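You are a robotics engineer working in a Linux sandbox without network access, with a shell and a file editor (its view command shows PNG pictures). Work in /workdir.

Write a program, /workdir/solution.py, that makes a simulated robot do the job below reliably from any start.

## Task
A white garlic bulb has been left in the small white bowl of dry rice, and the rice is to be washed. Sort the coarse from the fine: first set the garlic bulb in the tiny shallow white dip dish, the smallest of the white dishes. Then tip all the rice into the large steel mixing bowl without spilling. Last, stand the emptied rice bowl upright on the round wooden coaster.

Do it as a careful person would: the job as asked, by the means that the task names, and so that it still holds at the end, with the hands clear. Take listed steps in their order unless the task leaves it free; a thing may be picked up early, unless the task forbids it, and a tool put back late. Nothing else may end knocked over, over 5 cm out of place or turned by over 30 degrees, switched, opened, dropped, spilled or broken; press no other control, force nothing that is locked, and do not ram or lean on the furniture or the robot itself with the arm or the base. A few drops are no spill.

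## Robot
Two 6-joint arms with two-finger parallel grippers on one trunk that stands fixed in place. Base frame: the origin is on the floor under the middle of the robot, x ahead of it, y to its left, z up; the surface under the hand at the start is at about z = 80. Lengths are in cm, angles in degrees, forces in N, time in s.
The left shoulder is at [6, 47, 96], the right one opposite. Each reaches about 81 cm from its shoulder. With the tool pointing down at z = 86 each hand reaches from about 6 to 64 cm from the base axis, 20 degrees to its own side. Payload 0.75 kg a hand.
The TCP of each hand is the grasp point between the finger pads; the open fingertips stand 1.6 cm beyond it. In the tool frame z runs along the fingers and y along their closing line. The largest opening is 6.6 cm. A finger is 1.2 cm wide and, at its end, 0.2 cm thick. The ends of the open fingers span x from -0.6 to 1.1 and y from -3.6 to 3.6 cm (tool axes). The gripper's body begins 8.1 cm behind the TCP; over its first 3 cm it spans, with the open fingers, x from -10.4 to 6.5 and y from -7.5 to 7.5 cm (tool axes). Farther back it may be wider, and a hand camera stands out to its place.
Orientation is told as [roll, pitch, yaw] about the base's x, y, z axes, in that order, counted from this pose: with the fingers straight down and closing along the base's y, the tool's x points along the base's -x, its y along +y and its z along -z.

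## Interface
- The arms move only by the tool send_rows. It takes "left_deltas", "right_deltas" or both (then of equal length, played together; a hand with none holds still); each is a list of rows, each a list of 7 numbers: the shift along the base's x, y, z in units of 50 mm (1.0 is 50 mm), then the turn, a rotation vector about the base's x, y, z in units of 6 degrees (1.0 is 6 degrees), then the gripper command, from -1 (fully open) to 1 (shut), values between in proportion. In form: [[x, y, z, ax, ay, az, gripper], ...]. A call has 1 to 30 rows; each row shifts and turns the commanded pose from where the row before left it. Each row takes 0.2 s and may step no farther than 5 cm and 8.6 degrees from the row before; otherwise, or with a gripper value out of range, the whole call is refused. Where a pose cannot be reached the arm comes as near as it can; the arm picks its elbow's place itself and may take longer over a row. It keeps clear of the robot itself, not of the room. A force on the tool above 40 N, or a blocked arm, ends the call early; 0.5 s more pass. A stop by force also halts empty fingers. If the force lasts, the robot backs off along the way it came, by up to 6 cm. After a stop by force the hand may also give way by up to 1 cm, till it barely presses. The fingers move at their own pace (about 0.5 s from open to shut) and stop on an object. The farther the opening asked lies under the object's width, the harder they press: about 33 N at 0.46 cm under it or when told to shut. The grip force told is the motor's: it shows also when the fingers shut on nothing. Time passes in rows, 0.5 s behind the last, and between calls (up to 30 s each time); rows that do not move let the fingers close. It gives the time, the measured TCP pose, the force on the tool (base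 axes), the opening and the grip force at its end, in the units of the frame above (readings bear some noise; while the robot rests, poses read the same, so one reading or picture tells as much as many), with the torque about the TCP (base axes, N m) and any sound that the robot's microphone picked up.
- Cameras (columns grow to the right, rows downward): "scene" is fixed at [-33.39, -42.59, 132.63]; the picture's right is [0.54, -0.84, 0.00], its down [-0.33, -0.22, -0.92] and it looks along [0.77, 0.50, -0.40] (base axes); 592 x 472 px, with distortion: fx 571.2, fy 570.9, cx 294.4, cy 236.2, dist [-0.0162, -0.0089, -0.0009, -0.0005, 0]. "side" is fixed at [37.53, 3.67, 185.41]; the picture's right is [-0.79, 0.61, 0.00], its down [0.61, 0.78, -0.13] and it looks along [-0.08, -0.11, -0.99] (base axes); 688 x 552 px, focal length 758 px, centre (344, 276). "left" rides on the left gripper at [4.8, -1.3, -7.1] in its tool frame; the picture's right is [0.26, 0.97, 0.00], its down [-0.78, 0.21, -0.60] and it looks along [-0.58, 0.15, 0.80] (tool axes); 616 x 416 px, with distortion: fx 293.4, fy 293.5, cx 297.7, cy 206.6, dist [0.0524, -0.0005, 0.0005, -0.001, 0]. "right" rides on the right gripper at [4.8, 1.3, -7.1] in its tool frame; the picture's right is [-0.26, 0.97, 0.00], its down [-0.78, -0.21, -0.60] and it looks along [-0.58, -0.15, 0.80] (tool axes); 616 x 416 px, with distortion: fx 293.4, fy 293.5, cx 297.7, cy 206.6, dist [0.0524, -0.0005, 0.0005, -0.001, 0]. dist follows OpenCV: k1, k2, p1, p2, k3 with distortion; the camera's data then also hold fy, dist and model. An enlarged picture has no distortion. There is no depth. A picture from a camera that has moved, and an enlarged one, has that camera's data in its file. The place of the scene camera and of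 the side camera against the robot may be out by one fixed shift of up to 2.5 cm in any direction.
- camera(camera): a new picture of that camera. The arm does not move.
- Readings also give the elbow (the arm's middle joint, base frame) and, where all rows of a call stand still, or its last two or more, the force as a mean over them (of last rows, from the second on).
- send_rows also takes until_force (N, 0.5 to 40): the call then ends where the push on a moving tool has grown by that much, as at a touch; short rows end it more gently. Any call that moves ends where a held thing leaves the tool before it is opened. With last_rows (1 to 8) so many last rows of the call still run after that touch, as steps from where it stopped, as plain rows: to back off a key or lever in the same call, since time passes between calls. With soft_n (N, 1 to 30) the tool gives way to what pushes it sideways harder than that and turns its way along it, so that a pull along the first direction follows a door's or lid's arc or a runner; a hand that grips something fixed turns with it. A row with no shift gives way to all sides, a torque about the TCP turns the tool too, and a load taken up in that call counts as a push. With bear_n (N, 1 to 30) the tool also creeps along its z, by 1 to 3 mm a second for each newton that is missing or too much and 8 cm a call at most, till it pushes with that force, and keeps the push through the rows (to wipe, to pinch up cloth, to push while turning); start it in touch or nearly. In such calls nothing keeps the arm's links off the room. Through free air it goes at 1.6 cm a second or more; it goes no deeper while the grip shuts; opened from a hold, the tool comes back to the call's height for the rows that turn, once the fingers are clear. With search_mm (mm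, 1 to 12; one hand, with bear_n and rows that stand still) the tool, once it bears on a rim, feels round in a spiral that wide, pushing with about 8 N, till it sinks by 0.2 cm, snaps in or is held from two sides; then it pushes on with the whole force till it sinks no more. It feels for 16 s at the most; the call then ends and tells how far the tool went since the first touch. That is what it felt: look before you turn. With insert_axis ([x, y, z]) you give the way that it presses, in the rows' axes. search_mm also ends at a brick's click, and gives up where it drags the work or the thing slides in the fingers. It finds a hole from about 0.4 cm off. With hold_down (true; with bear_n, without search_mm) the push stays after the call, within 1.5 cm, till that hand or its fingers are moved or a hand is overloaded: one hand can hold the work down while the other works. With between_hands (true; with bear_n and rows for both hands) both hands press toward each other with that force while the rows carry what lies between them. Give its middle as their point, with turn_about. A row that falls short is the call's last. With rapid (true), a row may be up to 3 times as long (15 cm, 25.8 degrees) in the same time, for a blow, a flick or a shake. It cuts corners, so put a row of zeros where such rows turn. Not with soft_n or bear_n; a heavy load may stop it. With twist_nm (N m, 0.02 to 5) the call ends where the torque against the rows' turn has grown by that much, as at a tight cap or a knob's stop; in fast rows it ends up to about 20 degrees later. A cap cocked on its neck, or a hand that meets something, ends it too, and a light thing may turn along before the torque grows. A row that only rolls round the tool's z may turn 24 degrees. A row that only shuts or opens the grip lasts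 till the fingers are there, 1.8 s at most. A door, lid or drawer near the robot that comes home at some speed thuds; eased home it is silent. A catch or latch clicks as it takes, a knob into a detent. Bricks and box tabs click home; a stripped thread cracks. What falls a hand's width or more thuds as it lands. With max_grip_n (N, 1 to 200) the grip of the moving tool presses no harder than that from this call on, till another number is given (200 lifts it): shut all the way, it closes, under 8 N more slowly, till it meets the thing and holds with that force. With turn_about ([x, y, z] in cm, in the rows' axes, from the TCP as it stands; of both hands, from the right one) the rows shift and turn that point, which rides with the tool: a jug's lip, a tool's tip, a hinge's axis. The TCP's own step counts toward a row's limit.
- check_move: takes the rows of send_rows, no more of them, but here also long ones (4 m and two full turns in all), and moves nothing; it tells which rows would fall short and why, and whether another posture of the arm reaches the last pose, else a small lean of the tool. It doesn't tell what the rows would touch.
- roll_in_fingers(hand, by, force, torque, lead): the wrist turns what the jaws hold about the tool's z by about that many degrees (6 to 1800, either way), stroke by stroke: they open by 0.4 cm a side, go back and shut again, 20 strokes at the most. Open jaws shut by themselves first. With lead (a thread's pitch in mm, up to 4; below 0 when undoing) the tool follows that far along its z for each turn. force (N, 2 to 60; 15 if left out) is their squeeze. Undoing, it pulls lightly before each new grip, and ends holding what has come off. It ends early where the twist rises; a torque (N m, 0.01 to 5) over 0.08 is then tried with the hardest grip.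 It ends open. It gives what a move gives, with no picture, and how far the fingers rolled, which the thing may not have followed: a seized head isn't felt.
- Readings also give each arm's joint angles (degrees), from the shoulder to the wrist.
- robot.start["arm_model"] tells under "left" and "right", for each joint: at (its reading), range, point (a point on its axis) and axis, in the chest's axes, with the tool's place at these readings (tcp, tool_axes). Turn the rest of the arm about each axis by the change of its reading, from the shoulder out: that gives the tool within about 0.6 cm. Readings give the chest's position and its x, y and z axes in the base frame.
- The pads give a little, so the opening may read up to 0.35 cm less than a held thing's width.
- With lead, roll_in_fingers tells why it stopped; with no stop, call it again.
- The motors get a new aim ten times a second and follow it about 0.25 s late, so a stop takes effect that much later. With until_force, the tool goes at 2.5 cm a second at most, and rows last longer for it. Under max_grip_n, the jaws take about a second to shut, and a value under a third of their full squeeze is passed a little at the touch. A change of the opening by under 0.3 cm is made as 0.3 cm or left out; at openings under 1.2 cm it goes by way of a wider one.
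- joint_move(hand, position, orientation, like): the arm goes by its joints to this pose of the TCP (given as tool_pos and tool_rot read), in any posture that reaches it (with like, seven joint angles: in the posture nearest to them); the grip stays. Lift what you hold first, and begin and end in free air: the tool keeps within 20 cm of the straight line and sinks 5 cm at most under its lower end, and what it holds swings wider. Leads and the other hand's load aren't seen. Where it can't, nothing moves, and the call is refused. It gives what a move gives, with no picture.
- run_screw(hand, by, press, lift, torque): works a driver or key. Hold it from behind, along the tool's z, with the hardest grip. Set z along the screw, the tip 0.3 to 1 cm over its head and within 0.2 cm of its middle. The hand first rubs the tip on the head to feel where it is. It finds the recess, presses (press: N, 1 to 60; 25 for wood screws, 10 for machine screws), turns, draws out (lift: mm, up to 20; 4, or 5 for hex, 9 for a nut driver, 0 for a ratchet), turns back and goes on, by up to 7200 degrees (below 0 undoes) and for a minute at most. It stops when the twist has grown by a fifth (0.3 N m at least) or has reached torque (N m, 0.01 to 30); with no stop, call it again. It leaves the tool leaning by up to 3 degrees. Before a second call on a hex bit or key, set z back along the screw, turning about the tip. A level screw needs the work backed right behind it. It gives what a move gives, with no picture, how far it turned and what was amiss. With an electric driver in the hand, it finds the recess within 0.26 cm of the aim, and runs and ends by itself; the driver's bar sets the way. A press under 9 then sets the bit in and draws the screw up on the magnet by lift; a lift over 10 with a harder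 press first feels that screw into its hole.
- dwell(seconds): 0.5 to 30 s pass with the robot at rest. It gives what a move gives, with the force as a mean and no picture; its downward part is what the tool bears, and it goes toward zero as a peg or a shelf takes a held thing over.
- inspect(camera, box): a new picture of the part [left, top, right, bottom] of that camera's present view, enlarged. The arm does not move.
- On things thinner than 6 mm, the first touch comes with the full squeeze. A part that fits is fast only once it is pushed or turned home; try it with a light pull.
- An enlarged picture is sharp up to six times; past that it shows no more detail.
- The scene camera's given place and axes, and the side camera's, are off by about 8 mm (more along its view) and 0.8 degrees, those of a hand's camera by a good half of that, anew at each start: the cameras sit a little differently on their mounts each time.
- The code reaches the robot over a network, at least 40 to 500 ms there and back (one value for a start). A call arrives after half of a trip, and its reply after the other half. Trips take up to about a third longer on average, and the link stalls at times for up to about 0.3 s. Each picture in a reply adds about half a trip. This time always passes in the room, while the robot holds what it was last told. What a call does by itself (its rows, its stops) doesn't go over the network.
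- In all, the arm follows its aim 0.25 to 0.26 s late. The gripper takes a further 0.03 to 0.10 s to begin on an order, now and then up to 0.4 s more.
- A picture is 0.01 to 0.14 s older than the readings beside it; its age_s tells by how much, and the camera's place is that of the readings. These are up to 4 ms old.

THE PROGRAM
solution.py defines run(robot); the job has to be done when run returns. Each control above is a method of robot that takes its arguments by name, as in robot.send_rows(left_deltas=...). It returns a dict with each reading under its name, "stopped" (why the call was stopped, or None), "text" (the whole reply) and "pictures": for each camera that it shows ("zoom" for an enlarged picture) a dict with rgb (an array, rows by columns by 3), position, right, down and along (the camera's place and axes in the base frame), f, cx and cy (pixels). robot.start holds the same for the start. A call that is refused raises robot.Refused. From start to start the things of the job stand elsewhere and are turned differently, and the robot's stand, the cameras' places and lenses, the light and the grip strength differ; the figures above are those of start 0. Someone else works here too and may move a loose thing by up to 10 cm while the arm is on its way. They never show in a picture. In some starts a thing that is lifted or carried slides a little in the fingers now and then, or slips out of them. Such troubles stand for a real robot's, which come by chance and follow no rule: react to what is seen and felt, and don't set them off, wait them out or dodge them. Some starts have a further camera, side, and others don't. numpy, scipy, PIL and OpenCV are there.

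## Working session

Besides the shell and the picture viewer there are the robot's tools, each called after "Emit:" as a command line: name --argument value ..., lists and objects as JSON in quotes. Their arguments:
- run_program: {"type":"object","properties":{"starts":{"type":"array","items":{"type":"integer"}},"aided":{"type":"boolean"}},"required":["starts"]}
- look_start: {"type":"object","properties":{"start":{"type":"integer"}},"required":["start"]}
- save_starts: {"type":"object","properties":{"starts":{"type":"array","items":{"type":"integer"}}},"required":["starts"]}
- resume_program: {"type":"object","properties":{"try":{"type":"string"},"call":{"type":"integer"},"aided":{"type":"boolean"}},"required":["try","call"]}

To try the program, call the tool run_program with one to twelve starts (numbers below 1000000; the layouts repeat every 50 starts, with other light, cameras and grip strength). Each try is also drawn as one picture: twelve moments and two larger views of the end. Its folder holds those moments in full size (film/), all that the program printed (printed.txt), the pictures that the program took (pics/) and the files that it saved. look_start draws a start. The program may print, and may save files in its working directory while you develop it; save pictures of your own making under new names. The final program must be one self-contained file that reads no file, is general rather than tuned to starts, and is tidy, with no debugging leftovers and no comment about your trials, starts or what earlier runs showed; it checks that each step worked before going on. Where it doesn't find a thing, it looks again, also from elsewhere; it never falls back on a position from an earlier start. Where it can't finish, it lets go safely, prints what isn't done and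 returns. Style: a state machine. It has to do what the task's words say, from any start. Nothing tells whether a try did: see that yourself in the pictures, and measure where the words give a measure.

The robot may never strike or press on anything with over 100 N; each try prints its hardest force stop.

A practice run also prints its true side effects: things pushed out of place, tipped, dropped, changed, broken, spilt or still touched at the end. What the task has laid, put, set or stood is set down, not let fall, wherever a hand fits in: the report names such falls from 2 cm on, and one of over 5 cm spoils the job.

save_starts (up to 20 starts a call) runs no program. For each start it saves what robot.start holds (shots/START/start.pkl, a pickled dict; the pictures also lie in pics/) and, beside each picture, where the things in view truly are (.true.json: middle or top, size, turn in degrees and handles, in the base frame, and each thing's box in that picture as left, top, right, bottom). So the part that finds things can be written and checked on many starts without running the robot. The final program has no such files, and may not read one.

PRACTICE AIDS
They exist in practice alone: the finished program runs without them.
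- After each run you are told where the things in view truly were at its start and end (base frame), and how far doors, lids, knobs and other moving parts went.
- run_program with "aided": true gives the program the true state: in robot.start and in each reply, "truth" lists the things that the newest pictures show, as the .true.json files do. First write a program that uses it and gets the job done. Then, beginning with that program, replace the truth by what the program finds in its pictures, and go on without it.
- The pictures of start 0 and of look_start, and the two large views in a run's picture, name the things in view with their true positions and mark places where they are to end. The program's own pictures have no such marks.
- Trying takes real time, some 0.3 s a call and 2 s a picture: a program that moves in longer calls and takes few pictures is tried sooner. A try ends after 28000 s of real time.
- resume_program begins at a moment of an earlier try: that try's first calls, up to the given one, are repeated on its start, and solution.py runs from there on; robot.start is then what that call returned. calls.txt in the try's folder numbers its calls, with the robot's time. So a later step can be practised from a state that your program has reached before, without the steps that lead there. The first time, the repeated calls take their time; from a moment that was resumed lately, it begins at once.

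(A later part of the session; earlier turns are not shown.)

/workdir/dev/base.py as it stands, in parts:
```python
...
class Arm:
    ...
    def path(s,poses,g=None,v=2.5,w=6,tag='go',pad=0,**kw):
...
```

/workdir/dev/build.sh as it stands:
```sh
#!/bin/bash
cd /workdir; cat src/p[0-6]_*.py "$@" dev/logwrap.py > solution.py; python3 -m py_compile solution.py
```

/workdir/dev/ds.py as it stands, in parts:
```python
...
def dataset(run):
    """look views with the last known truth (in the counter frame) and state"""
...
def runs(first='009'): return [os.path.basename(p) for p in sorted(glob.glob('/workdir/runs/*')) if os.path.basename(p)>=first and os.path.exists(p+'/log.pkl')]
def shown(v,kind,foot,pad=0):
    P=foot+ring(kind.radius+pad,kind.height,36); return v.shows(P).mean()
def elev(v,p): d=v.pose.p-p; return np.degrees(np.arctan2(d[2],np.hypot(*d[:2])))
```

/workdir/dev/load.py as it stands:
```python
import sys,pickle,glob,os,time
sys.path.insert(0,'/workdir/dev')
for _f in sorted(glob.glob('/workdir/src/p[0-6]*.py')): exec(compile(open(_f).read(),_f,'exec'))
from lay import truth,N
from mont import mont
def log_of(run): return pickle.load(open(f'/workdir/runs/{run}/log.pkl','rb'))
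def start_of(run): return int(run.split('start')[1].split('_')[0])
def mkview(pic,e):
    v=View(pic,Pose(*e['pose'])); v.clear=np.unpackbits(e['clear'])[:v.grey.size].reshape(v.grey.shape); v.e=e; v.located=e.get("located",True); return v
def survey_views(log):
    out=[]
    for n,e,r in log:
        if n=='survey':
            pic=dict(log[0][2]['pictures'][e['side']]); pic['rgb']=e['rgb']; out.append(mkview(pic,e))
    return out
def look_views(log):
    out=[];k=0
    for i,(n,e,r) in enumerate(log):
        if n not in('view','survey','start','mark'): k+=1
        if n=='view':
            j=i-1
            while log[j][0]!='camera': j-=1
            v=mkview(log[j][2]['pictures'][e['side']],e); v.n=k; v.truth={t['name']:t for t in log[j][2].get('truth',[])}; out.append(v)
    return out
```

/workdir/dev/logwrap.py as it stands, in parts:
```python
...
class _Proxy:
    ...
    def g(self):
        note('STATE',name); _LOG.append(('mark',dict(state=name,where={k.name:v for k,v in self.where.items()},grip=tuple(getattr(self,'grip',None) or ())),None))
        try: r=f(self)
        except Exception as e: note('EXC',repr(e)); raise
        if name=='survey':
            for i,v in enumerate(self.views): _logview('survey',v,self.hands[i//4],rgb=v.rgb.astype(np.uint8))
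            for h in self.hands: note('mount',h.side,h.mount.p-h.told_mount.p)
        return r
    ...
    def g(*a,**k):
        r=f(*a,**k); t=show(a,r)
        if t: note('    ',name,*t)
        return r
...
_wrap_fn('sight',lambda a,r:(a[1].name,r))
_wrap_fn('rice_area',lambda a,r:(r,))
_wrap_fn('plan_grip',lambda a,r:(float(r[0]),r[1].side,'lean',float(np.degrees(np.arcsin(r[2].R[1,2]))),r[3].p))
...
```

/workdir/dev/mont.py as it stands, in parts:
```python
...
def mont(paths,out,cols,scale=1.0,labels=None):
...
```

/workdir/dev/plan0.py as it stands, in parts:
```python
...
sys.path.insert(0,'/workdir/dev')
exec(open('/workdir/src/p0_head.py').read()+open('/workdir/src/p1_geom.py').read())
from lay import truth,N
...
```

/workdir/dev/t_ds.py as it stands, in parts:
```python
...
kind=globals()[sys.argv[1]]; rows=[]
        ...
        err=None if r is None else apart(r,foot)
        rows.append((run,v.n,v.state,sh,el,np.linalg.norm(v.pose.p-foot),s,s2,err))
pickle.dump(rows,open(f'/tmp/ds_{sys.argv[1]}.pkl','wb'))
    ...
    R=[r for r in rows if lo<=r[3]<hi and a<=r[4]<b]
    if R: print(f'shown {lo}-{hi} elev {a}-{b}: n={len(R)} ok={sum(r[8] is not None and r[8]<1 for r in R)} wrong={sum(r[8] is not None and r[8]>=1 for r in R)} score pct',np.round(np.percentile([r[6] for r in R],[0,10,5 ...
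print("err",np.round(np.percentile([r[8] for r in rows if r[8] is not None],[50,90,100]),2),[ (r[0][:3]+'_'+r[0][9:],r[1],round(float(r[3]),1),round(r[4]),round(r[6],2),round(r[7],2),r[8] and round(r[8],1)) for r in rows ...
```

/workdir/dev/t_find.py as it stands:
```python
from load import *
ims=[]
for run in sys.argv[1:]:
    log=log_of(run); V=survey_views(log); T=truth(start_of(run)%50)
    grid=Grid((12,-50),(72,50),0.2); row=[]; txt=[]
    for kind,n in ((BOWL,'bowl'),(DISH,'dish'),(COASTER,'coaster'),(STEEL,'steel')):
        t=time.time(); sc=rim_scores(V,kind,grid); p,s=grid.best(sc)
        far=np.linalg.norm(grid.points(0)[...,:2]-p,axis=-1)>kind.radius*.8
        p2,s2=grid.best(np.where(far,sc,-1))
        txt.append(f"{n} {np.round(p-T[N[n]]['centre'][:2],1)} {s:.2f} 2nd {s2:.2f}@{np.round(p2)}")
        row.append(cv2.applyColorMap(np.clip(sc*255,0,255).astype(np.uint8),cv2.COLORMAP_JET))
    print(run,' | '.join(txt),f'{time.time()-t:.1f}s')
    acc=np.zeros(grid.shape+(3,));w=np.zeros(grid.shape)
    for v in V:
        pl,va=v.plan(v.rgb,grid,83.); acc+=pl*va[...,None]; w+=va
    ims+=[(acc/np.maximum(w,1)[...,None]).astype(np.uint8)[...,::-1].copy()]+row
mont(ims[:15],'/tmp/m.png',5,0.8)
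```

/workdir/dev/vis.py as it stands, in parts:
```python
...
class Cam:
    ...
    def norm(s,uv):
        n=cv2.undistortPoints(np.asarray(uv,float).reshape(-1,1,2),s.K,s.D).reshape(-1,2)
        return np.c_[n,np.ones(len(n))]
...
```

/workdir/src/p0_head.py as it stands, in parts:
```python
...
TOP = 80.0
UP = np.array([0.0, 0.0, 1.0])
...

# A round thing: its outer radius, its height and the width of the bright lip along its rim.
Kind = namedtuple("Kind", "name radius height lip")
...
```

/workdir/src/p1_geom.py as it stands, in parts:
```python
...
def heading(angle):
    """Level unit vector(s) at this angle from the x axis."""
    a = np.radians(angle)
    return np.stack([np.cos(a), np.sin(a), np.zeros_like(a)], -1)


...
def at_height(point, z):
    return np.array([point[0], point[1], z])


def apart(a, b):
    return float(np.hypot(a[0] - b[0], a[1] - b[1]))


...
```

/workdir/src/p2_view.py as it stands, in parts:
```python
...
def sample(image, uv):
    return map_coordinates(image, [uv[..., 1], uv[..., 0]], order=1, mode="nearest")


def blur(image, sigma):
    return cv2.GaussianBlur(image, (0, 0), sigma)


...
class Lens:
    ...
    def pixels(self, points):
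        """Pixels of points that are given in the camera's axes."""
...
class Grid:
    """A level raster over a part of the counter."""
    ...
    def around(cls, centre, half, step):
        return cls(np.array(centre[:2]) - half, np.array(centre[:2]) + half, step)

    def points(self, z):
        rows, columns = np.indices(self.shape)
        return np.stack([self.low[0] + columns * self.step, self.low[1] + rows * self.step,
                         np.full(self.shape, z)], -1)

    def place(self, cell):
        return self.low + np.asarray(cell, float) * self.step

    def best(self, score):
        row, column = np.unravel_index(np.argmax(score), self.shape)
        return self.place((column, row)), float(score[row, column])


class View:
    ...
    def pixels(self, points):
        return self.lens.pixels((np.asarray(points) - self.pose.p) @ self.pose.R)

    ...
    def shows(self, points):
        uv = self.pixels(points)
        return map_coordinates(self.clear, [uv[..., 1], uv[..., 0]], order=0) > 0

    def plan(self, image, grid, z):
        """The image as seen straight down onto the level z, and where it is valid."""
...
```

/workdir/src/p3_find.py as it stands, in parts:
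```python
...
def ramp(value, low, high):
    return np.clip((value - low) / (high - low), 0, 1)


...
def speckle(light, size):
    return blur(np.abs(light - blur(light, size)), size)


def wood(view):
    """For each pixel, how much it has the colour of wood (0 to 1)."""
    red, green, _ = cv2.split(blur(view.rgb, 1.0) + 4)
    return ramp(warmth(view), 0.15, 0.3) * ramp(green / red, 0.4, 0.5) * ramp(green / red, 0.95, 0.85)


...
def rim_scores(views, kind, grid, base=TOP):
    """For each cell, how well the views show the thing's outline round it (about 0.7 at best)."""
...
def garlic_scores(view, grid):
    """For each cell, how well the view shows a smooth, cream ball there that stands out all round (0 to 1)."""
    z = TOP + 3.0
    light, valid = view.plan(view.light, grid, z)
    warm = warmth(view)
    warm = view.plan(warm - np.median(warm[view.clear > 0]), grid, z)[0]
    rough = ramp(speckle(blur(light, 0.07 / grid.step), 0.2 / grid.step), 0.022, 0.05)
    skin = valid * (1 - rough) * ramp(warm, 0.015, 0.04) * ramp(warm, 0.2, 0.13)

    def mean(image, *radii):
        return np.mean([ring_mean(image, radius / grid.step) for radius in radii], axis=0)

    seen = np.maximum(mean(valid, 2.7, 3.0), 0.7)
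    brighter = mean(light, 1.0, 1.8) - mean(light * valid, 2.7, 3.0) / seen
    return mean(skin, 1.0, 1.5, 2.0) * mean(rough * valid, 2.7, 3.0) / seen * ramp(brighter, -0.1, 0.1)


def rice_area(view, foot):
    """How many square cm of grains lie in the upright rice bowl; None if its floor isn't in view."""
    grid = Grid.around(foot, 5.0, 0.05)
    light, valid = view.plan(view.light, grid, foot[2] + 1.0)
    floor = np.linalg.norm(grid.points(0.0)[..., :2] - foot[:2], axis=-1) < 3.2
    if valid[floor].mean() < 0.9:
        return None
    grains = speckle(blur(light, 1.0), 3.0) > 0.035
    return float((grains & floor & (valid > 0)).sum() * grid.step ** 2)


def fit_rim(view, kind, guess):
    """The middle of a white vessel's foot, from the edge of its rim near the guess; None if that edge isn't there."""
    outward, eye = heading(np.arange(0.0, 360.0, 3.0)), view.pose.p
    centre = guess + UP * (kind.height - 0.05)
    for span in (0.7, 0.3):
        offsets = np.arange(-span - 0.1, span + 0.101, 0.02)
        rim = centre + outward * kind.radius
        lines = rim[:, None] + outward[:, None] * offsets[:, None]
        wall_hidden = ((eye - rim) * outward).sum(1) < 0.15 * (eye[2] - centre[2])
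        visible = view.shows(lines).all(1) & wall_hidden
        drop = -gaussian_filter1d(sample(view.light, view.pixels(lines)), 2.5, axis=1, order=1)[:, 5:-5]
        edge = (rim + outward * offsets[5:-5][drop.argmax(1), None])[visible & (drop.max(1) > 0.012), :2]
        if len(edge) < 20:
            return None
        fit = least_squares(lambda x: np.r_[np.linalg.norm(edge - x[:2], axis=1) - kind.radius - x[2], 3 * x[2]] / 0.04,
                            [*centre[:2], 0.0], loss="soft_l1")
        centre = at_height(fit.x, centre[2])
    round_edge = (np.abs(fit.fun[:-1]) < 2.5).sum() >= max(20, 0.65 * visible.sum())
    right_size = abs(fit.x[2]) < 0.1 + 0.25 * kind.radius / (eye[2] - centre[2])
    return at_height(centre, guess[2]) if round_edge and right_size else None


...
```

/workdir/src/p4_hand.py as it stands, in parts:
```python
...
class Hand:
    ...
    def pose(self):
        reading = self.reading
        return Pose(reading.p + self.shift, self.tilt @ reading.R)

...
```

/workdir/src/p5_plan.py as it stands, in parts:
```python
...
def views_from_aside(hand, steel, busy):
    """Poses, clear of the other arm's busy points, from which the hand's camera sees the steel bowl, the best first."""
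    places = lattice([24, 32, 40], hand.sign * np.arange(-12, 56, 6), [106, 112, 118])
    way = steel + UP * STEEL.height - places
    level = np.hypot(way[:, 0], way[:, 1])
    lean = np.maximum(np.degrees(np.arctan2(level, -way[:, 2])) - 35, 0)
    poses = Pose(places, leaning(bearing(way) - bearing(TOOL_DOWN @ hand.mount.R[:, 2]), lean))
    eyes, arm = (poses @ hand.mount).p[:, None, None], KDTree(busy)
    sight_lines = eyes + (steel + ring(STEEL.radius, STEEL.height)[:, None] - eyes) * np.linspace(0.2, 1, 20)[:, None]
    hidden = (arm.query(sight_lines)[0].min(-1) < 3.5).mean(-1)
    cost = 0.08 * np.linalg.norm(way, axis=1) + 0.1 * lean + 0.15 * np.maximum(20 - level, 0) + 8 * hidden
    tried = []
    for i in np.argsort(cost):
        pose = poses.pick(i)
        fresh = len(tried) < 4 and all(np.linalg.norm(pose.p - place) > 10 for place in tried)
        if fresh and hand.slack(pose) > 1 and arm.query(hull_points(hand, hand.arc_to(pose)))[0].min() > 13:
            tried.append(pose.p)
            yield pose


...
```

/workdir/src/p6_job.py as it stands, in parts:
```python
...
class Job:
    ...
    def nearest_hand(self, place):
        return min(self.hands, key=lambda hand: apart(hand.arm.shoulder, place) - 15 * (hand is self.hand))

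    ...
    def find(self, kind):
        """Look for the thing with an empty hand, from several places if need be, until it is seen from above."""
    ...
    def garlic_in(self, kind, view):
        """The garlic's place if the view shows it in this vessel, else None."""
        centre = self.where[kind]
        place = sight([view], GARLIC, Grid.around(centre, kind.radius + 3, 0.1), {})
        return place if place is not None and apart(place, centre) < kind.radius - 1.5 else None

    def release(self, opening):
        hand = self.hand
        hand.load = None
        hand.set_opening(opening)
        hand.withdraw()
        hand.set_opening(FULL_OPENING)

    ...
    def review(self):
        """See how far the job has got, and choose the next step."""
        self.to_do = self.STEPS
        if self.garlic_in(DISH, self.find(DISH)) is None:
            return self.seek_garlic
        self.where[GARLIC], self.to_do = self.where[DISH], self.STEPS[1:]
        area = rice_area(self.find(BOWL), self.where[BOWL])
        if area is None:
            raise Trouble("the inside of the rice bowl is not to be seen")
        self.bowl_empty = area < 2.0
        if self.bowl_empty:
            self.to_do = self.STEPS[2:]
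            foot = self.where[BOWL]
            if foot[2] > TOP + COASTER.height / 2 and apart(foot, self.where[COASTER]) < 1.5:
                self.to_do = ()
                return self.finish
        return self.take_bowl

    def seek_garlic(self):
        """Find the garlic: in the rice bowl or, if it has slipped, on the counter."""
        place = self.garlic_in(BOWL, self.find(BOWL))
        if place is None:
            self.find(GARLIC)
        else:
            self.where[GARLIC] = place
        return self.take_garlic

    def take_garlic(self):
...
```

View /tmp/m.png

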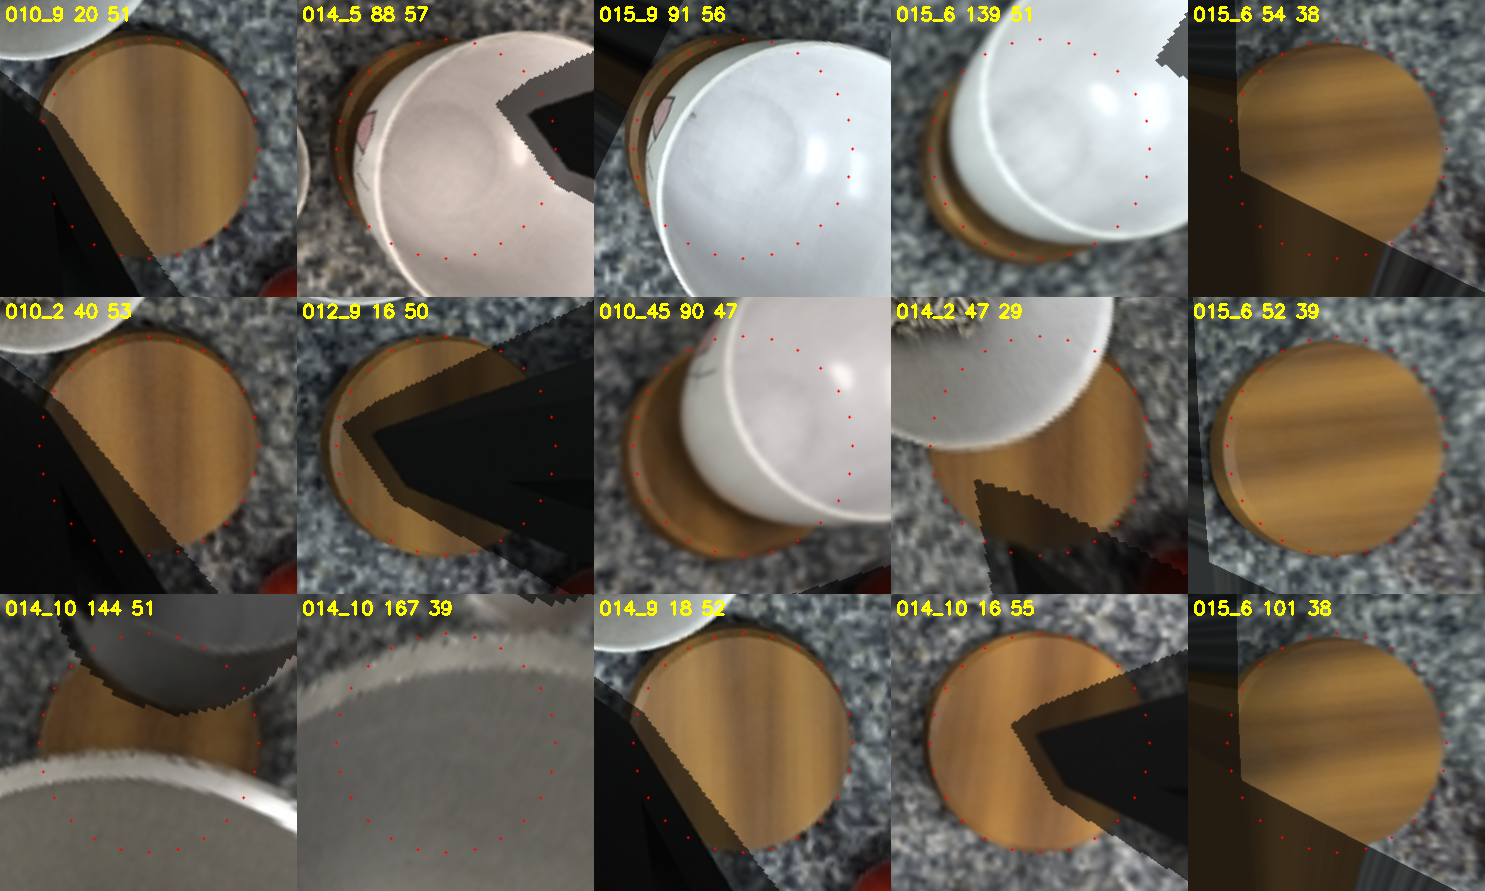

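```bash
cd /workdir && python3 - <<'EOF'
p='src/p0_head.py'; s=open(p).read()
s=s[:s.index('# A round thing')]+'''# A round thing: its outer radius, its height, the width of the bright lip along its rim,
# and the least score with which it counts as seen.
Kind = namedtuple("Kind", "name radius height lip least_score")
BOWL = Kind("rice bowl", 5.8, 5.7, 0.65, 0.43)
DISH = Kind("dip dish", 4.25, 3.0, 0.55, 0.43)
STEEL = Kind("steel bowl", 13.1, 12.5, 1.2, 0.35)
COASTER = Kind("coaster", 5.3, 1.4, None, 0.5)
GARLIC = Kind("garlic bulb", 2.8, 5.8, None, 0.55)

'''
open(p,'w').write(s)
p='src/p3_find.py'; s=open(p).read()
a=s.index('def fit_rim')
s=s[:a]+'''def fit_outline(view, kind, guess):
    """The middle of a white vessel's or the coaster's foot, from its outline near the guess; None if there is none."""
    outward, eye = heading(np.arange(0.0, 360.0, 3.0)), view.pose.p
    image = wood(view) if kind is COASTER else view.light
    centre = guess + UP * (kind.height - 0.05)
    for span in (1.2 if kind is COASTER else 0.7, 0.3):
        offsets = np.arange(-span - 0.1, span + 0.101, 0.02)
        rim = centre + outward * kind.radius
        wall_shows = ((eye - rim) * outward).sum(1) > 0.15 * (eye[2] - centre[2])
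        if kind is COASTER:
            rim[wall_shows, 2] = guess[2] + 0.15
        lines = rim[:, None] + outward[:, None] * offsets[:, None]
        visible = view.shows(lines).all(1) & ((kind is COASTER) | ~wall_shows)
        drop = -gaussian_filter1d(sample(image, view.pixels(lines)), 2.5, axis=1, order=1)[:, 5:-5]
        edge = (rim + outward * offsets[5:-5][drop.argmax(1), None])[visible & (drop.max(1) > 0.012), :2]
        if len(edge) < 20:
            return None
        fit = least_squares(lambda x: np.r_[np.linalg.norm(edge - x[:2], axis=1) - kind.radius - x[2], 3 * x[2]] / 0.04,
                            [*centre[:2], 0.0], loss="soft_l1")
        centre = at_height(fit.x, centre[2])
    round_edge = (np.abs(fit.fun[:-1]) < 3).sum() >= max(20, 0.6 * visible.sum())
    right_size = abs(fit.x[2]) < 0.1 + 0.25 * kind.radius / (eye[2] - centre[2])
    return at_height(centre, guess[2]) if round_edge and right_size else None


def sight(views, kind, grid, others):
    """The foot of the thing where the views show it on the grid, away from the other things; None if nowhere."""
    free = np.ones(grid.shape, bool)
    for other, place in others.items():
        free &= np.linalg.norm(grid.points(0.0)[..., :2] - place[:2], axis=-1) > other.radius
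    guesses = []
    for base in (TOP, TOP + COASTER.height) if kind is BOWL else (TOP,):
        scores = garlic_scores(views[-1], grid) if kind is GARLIC else rim_scores(views, kind, grid, base)
        place, score = grid.best(scores * free)
        guesses.append((score, at_height(place, base)))
    score, guess = max(guesses, key=lambda scored: scored[0])
    if score < kind.least_score:
        return None
    if kind in (GARLIC, STEEL):
        return guess
    feet = [foot for view in views if (foot := fit_outline(view, kind, guess)) is not None]
    return np.median(feet, axis=0) if feet else guess
'''
open(p,'w').write(s)
EOF
sed -i 's/fit_rim(/fit_outline(/' src/p6_job.py
cd dev; sed -i 's/^        rows.append((run,v.n,v.state,sh,el,np.linalg.norm(v.pose.p-foot),s,s2,err))/        rows.append((run,v.n,v.state,sh,el,np.linalg.norm(v.pose.p-foot),s,s2,err,r is not None and fit_outline(v,kind,r) is not None))/' t_ds.py;  sed -i 's/ score pct/ fine={sum(r[9] for r in R)} score pct/' t_ds.py
(for k in DISH COASTER; do python3 t_ds.py $k 010; done > /tmp/o1.txt & for k in BOWL ; do python3 t_ds.py $k 010; done >/tmp/o2.txt; wait); cat /tmp/o1.txt /tmp/o2.txt | cut -c1-300 | sed 's/score pct.*//'; python3 t_find.py 015_start10 015_start6 014_start2 014_start5 010_start1 010_start45 015_start9 015_start4
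```

```text
shown 0.35-0.6 elev 25-40: n=11 ok=9 wrong=0 fine=7 
shown 0.35-0.6 elev 40-55: n=33 ok=31 wrong=0 fine=16 
shown 0.35-0.6 elev 55-91: n=54 ok=53 wrong=0 fine=51 
shown 0.6-0.85 elev 25-40: n=7 ok=6 wrong=0 fine=5 
shown 0.6-0.85 elev 40-55: n=10 ok=10 wrong=0 fine=10 
shown 0.6-0.85 elev 55-91: n=2 ok=2 wrong=0 fine=2 
shown 0.85-1.01 elev 25-40: n=8 ok=5 wrong=0 fine=2 
shown 0.85-1.01 elev 40-55: n=29 ok=25 wrong=0 fine=25 
shown 0.85-1.01 elev 55-91: n=80 ok=80 wrong=0 fine=80 
err [0.07 0.19 0.34] []
shown 0.35-0.6 elev 25-40: n=32 ok=21 wrong=7 fine=19 
shown 0.35-0.6 elev 40-55: n=50 ok=42 wrong=8 fine=23 
shown 0.35-0.6 elev 55-91: n=7 ok=7 wrong=0 fine=7 
shown 0.6-0.85 elev 25-40: n=25 ok=10 wrong=13 fine=8 
shown 0.6-0.85 elev 40-55: n=105 ok=100 wrong=0 fine=94 
shown 0.6-0.85 elev 55-91: n=5 ok=5 wrong=0 fine=5 
shown 0.85-1.01 elev 25-40: n=25 ok=13 wrong=1 fine=7 
shown 0.85-1.01 elev 40-55: n=28 ok=19 wrong=0 fine=13 
err [0.13 1.06 1.65] [('014_10', 73, 1.0, 47, 0.41, 0.36, None), ('014_10', 90, 1.0, 47, 0.38, 0.39, None), ('014_10', 107, 1.0, 47, 0.38, 0.37, None), ('014_10', 124, 1.0, 48, 0.38, 0.37, None), ('014_10', 141, 1.0, 47, 0.36, 0.37, None), ('014_10', 158, 1.0, 47, 0.41, 0.37, None)]
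shown 0.35-0.6 elev 40-55: n=28 ok=20 wrong=8 fine=21 
shown 0.35-0.6 elev 55-91: n=61 ok=60 wrong=0 fine=60 
shown 0.6-0.85 elev 25-40: n=7 ok=7 wrong=0 fine=7 
shown 0.6-0.85 elev 40-55: n=21 ok=16 wrong=5 fine=16 
shown 0.6-0.85 elev 55-91: n=51 ok=50 wrong=1 fine=50 
shown 0.85-1.01 elev 25-40: n=26 ok=26 wrong=0 fine=26 
shown 0.85-1.01 elev 40-55: n=13 ok=13 wrong=0 fine=13 
shown 0.85-1.01 elev 55-91: n=62 ok=62 wrong=0 fine=62 
err [0.06 0.14 1.36] []
015_start10 bowl [-0.6  0.2] 0.80 2nd 0.28@[ 72. -33.] | dish [-0.5  0.3] 0.67 2nd 0.28@[24. 23.] | coaster [-0.2  0.2] 0.91 2nd 0.52@[34. 48.] | steel [-0.2  0.2] 0.59 2nd 0.15@[32. 43.] 0.4s
015_start6 bowl [-0.4 -0.4] 0.82 2nd 0.22@[ 68. -12.] | dish [ 0.  -0.6] 0.78 2nd 0.26@[60. 47.] | coaster [-0.1 -0.7] 0.90 2nd 0.33@[62.  1.] | steel [ 0.2 -1.1] 0.63 2nd 0.17@[14. 43.] 0.4s
014_start2 bowl [-0.2  0.2] 0.81 2nd 0.24@[ 72. -28.] | dish [-0.1  0.1] 0.72 2nd 0.25@[ 43. -22.] | coaster [-0.2  0. ] 0.88 2nd 0.30@[57. -2.] | steel [-0.3  0. ] 0.59 2nd 0.19@[32. 42.] 0.4s
014_start5 bowl [-0.4  0.4] 0.81 2nd 0.29@[ 72. -22.] | dish [-0.2  0.3] 0.74 2nd 0.26@[45. -5.] | coaster [-0.2  0.2] 0.82 2nd 0.31@[57.  3.] | steel [-0.3  0. ] 0.62 2nd 0.18@[31. 43.] 0.4s
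010_start1 bowl [0.  0.6] 0.84 2nd 0.24@[ 53. -39.] | dish [0.1 0.5] 0.75 2nd 0.31@[ 51. -43.] | coaster [0.2 0.4] 0.92 2nd 0.30@[57. -2.] | steel [-0.2  0.4] 0.59 2nd 0.16@[ 35. -42.] 0.4s
010_start45 bowl [0.  0.4] 0.76 2nd 0.24@[68. -3.] | dish [0.2 0.4] 0.74 2nd 0.25@[50.  6.] | coaster [0.4 0.2] 0.87 2nd 0.28@[62. 13.] | steel [0.2 0.3] 0.69 2nd 0.16@[16. 40.] 0.4s
015_start9 bowl [-0.2 -0.4] 0.74 2nd 0.21@[46. -7.] | dish [ 0.  -0.2] 0.69 2nd 0.27@[50. -6.] | coaster [ 0.2 -0.4] 0.88 2nd 0.24@[62.  2.] | steel [0. 0.] 0.59 2nd 0.16@[67. 15.] 0.4s
015_start4 bowl [-0.4 -0.4] 0.79 2nd 0.23@[23. 18.] | dish [-0.2 -0.2] 0.72 2nd 0.25@[ 49. -15.] | coaster [-0.2 -0.6] 0.89 2nd 0.59@[39. 47.] | steel [ 0.  -0.3] 0.67 2nd 0.17@[60. 40.] 0.4s
```

```bash
cd /workdir && python3 - <<'EOF'
p='src/p3_find.py'; s=open(p).read()
s=s.replace('''    return np.median(feet, axis=0) if feet else guess
''','''    return np.median(feet, axis=0) if feet else guess if kind is DISH else None
''')
open(p,'w').write(s)
EOF
cd dev; cat > t_g.py <<'EOF'
from ds import *
import random
ims=[];lab=[];R={}
for run in runs('009'):
    for v in dataset(run):
        if not v.located or v.state not in('review','seek_garlic','take_garlic'): continue
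        for kind in (DISH,BOWL):
            foot=v.at[kind].copy(); g=v.at[GARLIC]
            if foot[2]>82 or g[2]>82.5: continue
            foot[2]=TOP if foot[2]<80.7 else 81.4
            if shown(v,kind,foot)<.8 or elev(v,foot+UP*3)<48: continue
            grid=Grid.around(foot,kind.radius+3,0.1); sc=garlic_scores(v,grid); d=np.linalg.norm(grid.points(0.)[...,:2]-foot[:2],axis=-1)
            p,s=grid.best(sc*(d<kind.radius-1.5)); has=apart(g,foot)<3
            R.setdefault((kind.name,has),[]).append((s,apart(p,g) if has else 0,run,v.n,v.plan(v.rgb,Grid.around(foot,6,0.06),83.)[0]))
for k,r in R.items():
    r.sort(key=lambda x:x[0]*(1 if k[1] else -1)); print(k,len(r),np.round(np.percentile([x[0] for x in r],[0,5,50,95,100]),2),'err',np.round(np.percentile([x[1] for x in r],[50,100]),2))
    for x in r[:6]: ims.append(cv2.resize(x[4].astype(np.uint8)[...,::-1],(200,200))); lab.append(f'{x[2][:3]}_{x[2][9:]} {x[3]} {x[0]:.2f}')
mont(ims,'/tmp/m.png',6,1.0,lab)
EOF
python3 t_g.py
```

```text
('dip dish', False) 40 [0.   0.   0.04 0.12 0.12] err [0. 0.]
('rice bowl', True) 40 [0.69 0.75 0.8  0.87 0.89] err [0.15 1.1 ]
('dip dish', True) 46 [0.46 0.64 0.76 0.82 0.87] err [0.21 0.53]
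('rice bowl', False) 41 [0.   0.   0.11 0.16 0.35] err [0. 0.]
```

View /tmp/m.png

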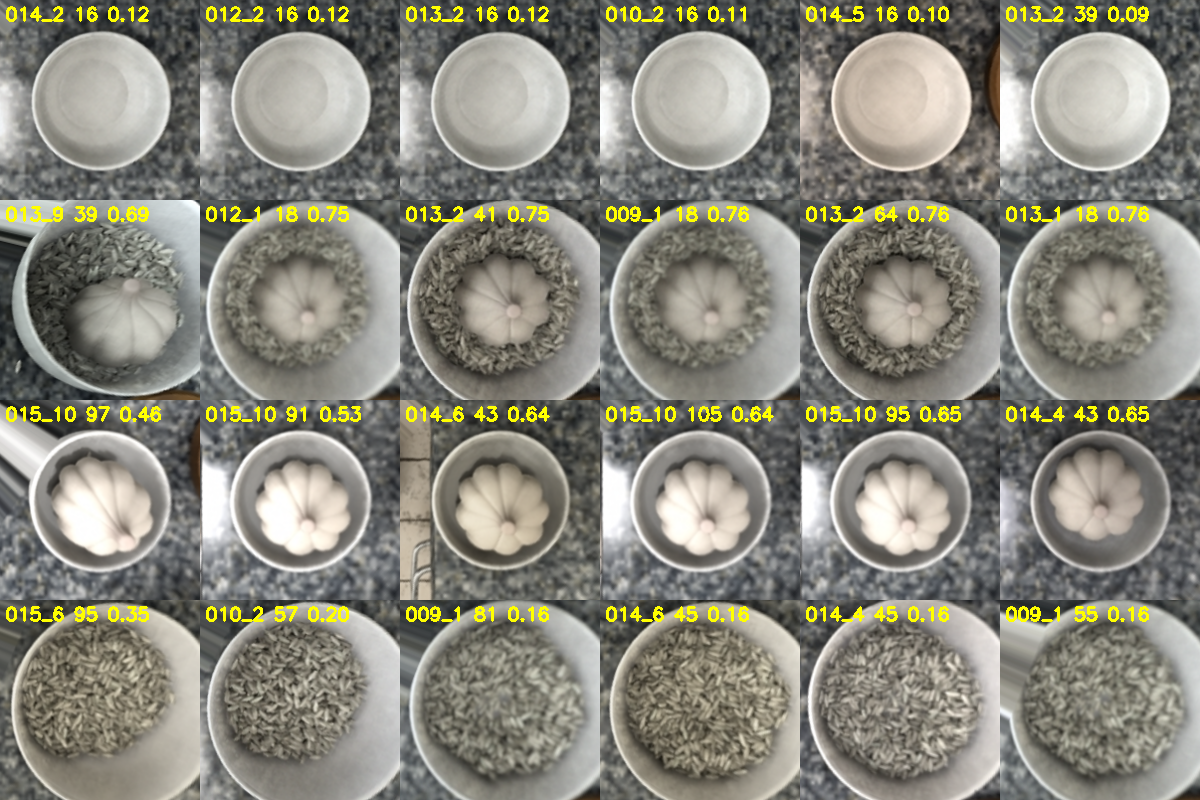

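```bash
cd /workdir && python3 - <<'EOF'
p='src/p2_view.py'; s=open(p).read()
s=s.replace('''    def place(self, cell):''','''    def distances(self, centre):
        return np.linalg.norm(self.points(0.0)[..., :2] - centre[:2], axis=-1)

    def place(self, cell):''')
open(p,'w').write(s)
p='src/p3_find.py'; s=open(p).read()
s=s.replace('''    skin = valid * (1 - rough) * ramp(warm, 0.015, 0.04) * ramp(warm, 0.2, 0.13)
''','''    glare = ramp(light, np.log(245), np.log(258))
    skin = valid * (1 - rough) * np.maximum(ramp(warm, 0.015, 0.04) * ramp(warm, 0.2, 0.13), glare)
''')
a=s.index('def rice_area'); b=s.index('def fit_outline')
s=s[:a]+'''def garlic_in(view, kind, foot):
    """The garlic's place if the view shows it in this white vessel, else None."""
    grid = Grid.around(foot, kind.radius + 3, 0.1)
    place, score = grid.best(garlic_scores(view, grid) * (grid.distances(foot) < kind.radius - 1.5))
    return at_height(place, TOP) if score > (0.33 if kind is DISH else GARLIC.least_score) else None


def rice_area(view, kind, foot):
    """How many square cm of grains lie on the floor of the upright vessel; None if too little of it is in view."""
    grid, floor_z, eye = Grid.around(foot, 0.6 * kind.radius + 1, 0.05), foot[2] + 1.0, view.pose.p
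    light, valid = view.plan(view.light, grid, floor_z)
    at_rim = eye + (grid.points(floor_z) - eye) * (eye[2] - foot[2] - kind.height) / (eye[2] - floor_z)
    open_to_view = (valid > 0) & (np.linalg.norm((at_rim - foot)[..., :2], axis=-1) < kind.radius - kind.lip - 0.5)
    floor = grid.distances(foot) < 0.55 * kind.radius
    if open_to_view[floor].mean() < 0.6:
        return None
    grains = speckle(blur(light, 1.0), 3.0) > 0.035
    return float((grains & floor & open_to_view).sum() * grid.step ** 2)


'''+s[b:]
s=s.replace('''        free &= np.linalg.norm(grid.points(0.0)[..., :2] - place[:2], axis=-1) > other.radius''','''        free &= grid.distances(place) > other.radius''')
open(p,'w').write(s)
EOF
cd dev; python3 t_g.py; cat > t_r.py <<'EOF'
from ds import *
R={}
for run in runs('009'):
    poured=False
    for v in dataset(run):
        if v.state=='stand_bowl': poured=True
        if not v.located: continue
        for kind in (BOWL,STEEL):
            if kind is BOWL and (v.state not in('review','seek_garlic') or apart(v.at[GARLIC],v.at[BOWL])<4): continue
            foot=v.at[kind].copy()
            if foot[2]>82: continue
            foot[2]=TOP if foot[2]<80.7 else 81.4
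            if shown(v,kind,foot)<.5: continue
            a=rice_area(v,kind,foot)
            R.setdefault((kind.name,poured),[]).append((a,round(elev(v,foot+UP*3)),run[:3]+'_'+run[9:],v.n))
for k,r in R.items():
    q=sorted([x for x in r if x[0] is not None]); print(k,len(r),len(q),'None elev',sorted(x[1] for x in r if x[0] is None)[-5:]); print('   ',[(round(x[0],1),)+x[1:] for x in q[:4]+q[-4:]])
EOF
python3 t_r.py; python3 - <<'EOF'
import sys; sys.path.insert(0,'/workdir/dev')
from ds import *
for v in dataset('015_start6'):
    if v.n in (66,68,70,72,113):
        g=Grid.around(v.at[STEEL],30,.2); print(v.n,g.best(rim_scores([v],STEEL,g)),v.at[STEEL],round(elev(v,v.at[STEEL]+UP*12.5)))
EOF
```

```text
('dip dish', False) 40 [0.   0.   0.04 0.13 0.31] err [0. 0.]
('rice bowl', True) 40 [0.69 0.75 0.8  0.87 0.89] err [0.15 1.1 ]
('dip dish', True) 46 [0.64 0.67 0.78 0.83 0.87] err [0.21 0.53]
('rice bowl', False) 41 [0.   0.01 0.12 0.16 0.35] err [0. 0.]
('steel bowl', False) 73 11 None elev [41, 41, 41, 41, 41]
    [(1.5, 51, '010_1', 56), (1.8, 56, '014_9', 61), (4.1, 59, '015_4', 65), (4.3, 64, '010_9', 56), (6.1, 59, '014_4', 62), (7.5, 58, '014_2', 61), (8.0, 58, '010_2', 73), (13.2, 61, '014_5', 61)]
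('rice bowl', False) 48 37 None elev [41, 41, 43, 46, 46]
    [(24.7, 53, '014_6', 43), (25.0, 54, '015_6', 46), (26.1, 55, '009_0', 70), (27.3, 64, '014_5', 42), (32.0, 73, '014_9', 44), (32.0, 73, '010_9', 40), (32.0, 73, '010_2', 57), (32.0, 74, '010_2', 40)]
('steel bowl', True) 31 21 None elev [39, 40, 41, 41, 41]
    [(40.1, 50, '014_2', 73), (95.6, 73, '014_10', 110), (96.2, 73, '014_10', 161), (96.3, 73, '014_10', 144), (103.0, 64, '014_10', 73), (104.1, 55, '014_10', 82), (104.3, 55, '014_10', 167), (104.3, 55, '014_10', 116)]
('rice bowl', True) 26 15 None elev [50, 50, 52, 53, 53]
    [(0.0, 49, '015_6', 139), (0.0, 53, '010_45', 92), (0.0, 53, '010_9', 86), (0.0, 53, '015_9', 91), (0.2, 73, '014_2', 92), (0.3, 71, '010_2', 103), (0.4, 53, '014_9', 91), (0.5, 70, '015_4', 90)]
66 (array([41.2, 24.4]), 0.24842026972970482) [41.67507571 24.07710748 80.        ] 22
68 (array([41.6, 23.8]), 0.32388491040600786) [41.67507571 24.07710748 80.        ] 32
70 (array([41.6, 23.8]), 0.2678100452504798) [41.67507571 24.07710748 80.        ] 27
72 (array([41. , 23.8]), 0.35196800614470536) [41.67507571 24.07710748 80.        ] 17
113 (array([58.6, 18.2]), 0.2457013491622718) [41.67507571 24.07710748 80.        ] 27
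```

```bash
cd /workdir && python3 - <<'EOF'
p='src/p0_head.py'; s=open(p).read()
s=s.replace('5.8, None, 0.55)','5.8, None, 0.5)')
open(p,'w').write(s)
p='src/p3_find.py'; s=open(p).read()
s=s.replace("score > (0.33 if kind is DISH else GARLIC.least_score)","score > GARLIC.least_score")
s=s.replace("open_to_view[floor].mean() < 0.6","open_to_view[floor].mean() < 0.4")
open(p,'w').write(s)
p='src/p6_job.py'; s=open(p).read()
a=s.index('    def garlic_in'); b=s.index('    def release')
s=s[:a]+s[b:]
s=s.replace('''        if self.garlic_in(DISH, self.find(DISH)) is None:''','''        if garlic_in(self.find(DISH), DISH, self.where[DISH]) is None:''')
s=s.replace('''rice_area(self.find(BOWL), self.where[BOWL])''','''rice_area(self.find(BOWL), BOWL, self.where[BOWL])''')
s=s.replace('''        place = self.garlic_in(BOWL, self.find(BOWL))
        if place is None:
            self.find(GARLIC)
        else:
            self.where[GARLIC] = place
        return self.take_garlic
''','''        place = garlic_in(self.find(BOWL), BOWL, self.where[BOWL])
        if place is None:
            self.find(GARLIC)
        else:
            self.where[GARLIC] = place
        return self.take_garlic if apart(self.where[GARLIC], self.where[DISH]) > DISH.radius - 1.5 else self.review
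''')
s=s.replace("- 15 * (hand is self.hand))","- 5 * (hand is self.hand))")
open(p,'w').write(s)
p='src/p5_plan.py'; s=open(p).read()
s=s.replace('''hand.sign * np.arange(-12, 56, 6), [106, 112, 118])''','''hand.sign * np.arange(-12, 56, 6), [112, 118, 124, 130])''')
s=s.replace('''    lean = np.maximum(np.degrees(np.arctan2(level, -way[:, 2])) - 35, 0)
''','''    slant = np.degrees(np.arctan2(level, -way[:, 2]))
    lean = np.maximum(slant - 25, 0)
''')
s=s.replace('''cost = 0.08 * np.linalg.norm(way, axis=1) + 0.1 * lean + 0.15''','''cost = 0.04 * np.linalg.norm(way, axis=1) + 0.1 * np.maximum(slant, 35) + 0.15''')
open(p,'w').write(s)
EOF
cd dev; sed -i "s/_wrap_fn('rice_area',lambda a,r:(r,))/_wrap_fn('rice_area',lambda a,r:(a[1].name,r))\n_wrap_fn('garlic_in',lambda a,r:(a[1].name,r))/" logwrap.py; cat t_pk.py; python3 t_r.py | tail -2
```

```text
from t_plan import *
def put(hand,pose):
    hand.reply=dict(hand.reply); hand.reply[hand.side+'_tool_pos']=pose.p; hand.reply[hand.side+'_tool_rot']=Rotation.from_matrix(pose.R@TOOL_DOWN).as_euler('xyz',degrees=True)
def fake(h,pose,w):
    put(h,pose); h.reply[h.side+'_width']=w
    v=View(h.robot.start['pictures'][h.side],pose@h.mount)
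    for side in (1,-1): v.hide(pose.carry(finger_corners(w,side)))
    v.hide(pose.carry(h.load.body)); return v
for s in map(int,sys.argv[1:]):
    H=hands_of(s); P=places(s); t=time.time()
    things={STEEL:P['steel'],DISH:P['dish'],GARLIC:P['dish']}
    c,h,G,pose=plan_grip(H,P['bowl'],P['steel'],P['coaster']+UP*1.4,things)
    w=H[h is H[0]]; put(w,w.home); h.load=Load(BOWL,G.inverse().carry(BOWL_BODY),0,1,None,pose,100)
    pour=plan_pours(h,G,P['steel'])[0][1]; c2,p2=plan_stand(h,G,P['coaster']+UP*1.4,pour.pick(0),things)
    V=list(views_from_aside(w,P['steel'],hull_points(h,[pour.pick(i) for i in range(len(TILTS))])))
    out=[f"n{len(V)} "+' '.join(f"{v.p.astype(int).tolist()}l{np.degrees(np.arccos(-v.R[2,2])):.0f}" for v in V[:1])]
    for ht in (7,15):
        pk=plan_peek(h,fake(h,p2,0.4),COASTER,P['coaster'],p2.shifted(UP*ht),things); v=fake(h,pk,0.4)
        out.append(f"{(pk.p-p2.p).round(1)} r{pk.distance(p2)[1]:.0f} {v.shows(P['coaster']+ring(5.3,1.4,24)).mean():.2f}")
    side=h.side; h=H[0]; h.load=Load(GARLIC,GARLIC_BODY,0,1,None,pose,100); th={STEEL:P['steel'],BOWL:P['bowl']}
    _,p3=plan_pinch(h,P['dish']+UP*3.05,th)
    pk=plan_peek(h,fake(h,p3,5.3),DISH,P['dish'],p3.shifted(UP*7),th); v=fake(h,pk,5.3)
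    out.append(f"dish {(pk.p-p3.p).round(1)} {v.shows(P['dish']+ring(4.25,3,24)).mean():.2f}")
    print(s,side[0],f'c{c:.1f} lean{np.degrees(np.arcsin(G.R[1,2])):.0f}',*out)
('rice bowl', True) 26 20 None elev [45, 47, 50, 52, 53]
    [(0.0, 43, '010_45', 90), (0.0, 44, '015_6', 141), (0.0, 49, '015_6', 139), (0.0, 53, '010_45', 92), (0.3, 50, '010_2', 101), (0.3, 71, '010_2', 103), (0.4, 53, '014_9', 91), (0.5, 70, '015_4', 90)]
```

```bash
cd /workdir/dev && python3 t_pk.py 6 17 19 44 45 46 9 26 32 10 1 2 && cd .. && dev/build.sh
```

```text
6 l c3.2 lean-45 n4 [40, -12, 118]l31 [ -4. -10.   7.] r30 0.83 [-10.   -8.   15.8] r33 0.75 dish [-2.  0.  7.] 0.50
17 l c1.7 lean35 n4 [32, -12, 118]l28 [ 2. 10.  7.] r0 0.79 [ 2.  10.  15.8] r15 0.83 dish [-2. -2.  7.] 0.50
19 l c1.9 lean35 n4 [24, -12, 124]l24 [2. 4. 7.] r30 0.46 [-4.  10.  15.8] r33 1.00 dish [0. 4. 7.] 0.46
44 l c1.7 lean35 n4 [24, 0, 112]l27 [2. 8. 7.] r0 0.62 [-4.   8.  15.8] r33 1.00 dish [ 0. -2.  7.] 0.38
45 l c1.3 lean25 n4 [32, 0, 112]l35 [-2.  6.  7.] r30 0.71 [-8.  8. 15.] r0 1.00 dish [-4. -2.  7.] 0.50
46 l c1.3 lean25 n4 [32, -12, 124]l26 [2. 6. 7.] r0 0.54 [ 0.  10.  15.8] r14 0.88 dish [-4.  0.  7.] 0.21
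9 r c3.9 lean-45 n4 [40, 42, 118]l15 [  2.  -10.    7.8] r33 1.00 [ 2.  -8.  16.5] r42 0.92 dish [-2.  0.  7.] 0.38
26 r c5.8 lean45 n4 [40, 42, 118]l10 [-8.   8.   7.8] r33 1.00 [-10.    6.   15.8] r33 0.75 dish [-2.  0.  7.] 0.46
32 r c2.5 lean45 n4 [40, 36, 118]l8 [-8.   2.   7.8] r33 0.58 [-8.  10.  16.5] r30 0.83 dish [-2.  0.  7.] 0.50
10 r c1.4 lean-25 n4 [40, 30, 118]l12 [ 2. -6.  7.] r30 0.62 [-6. -6. 15.] r30 1.00 dish [-2. -2.  7.] 0.50
1 r c1.9 lean-25 n4 [24, 30, 118]l13 [  2. -10.   7.] r30 0.67 [-4. -8. 15.] r30 1.00 dish [-2.  0.  7.] 0.38
2 r c1.8 lean-35 n4 [24, 36, 124]l9 [  2. -10.   7.] r30 1.00 [  0.  -10.   15.8] r33 1.00 dish [-2.  0.  7.] 0.46
```

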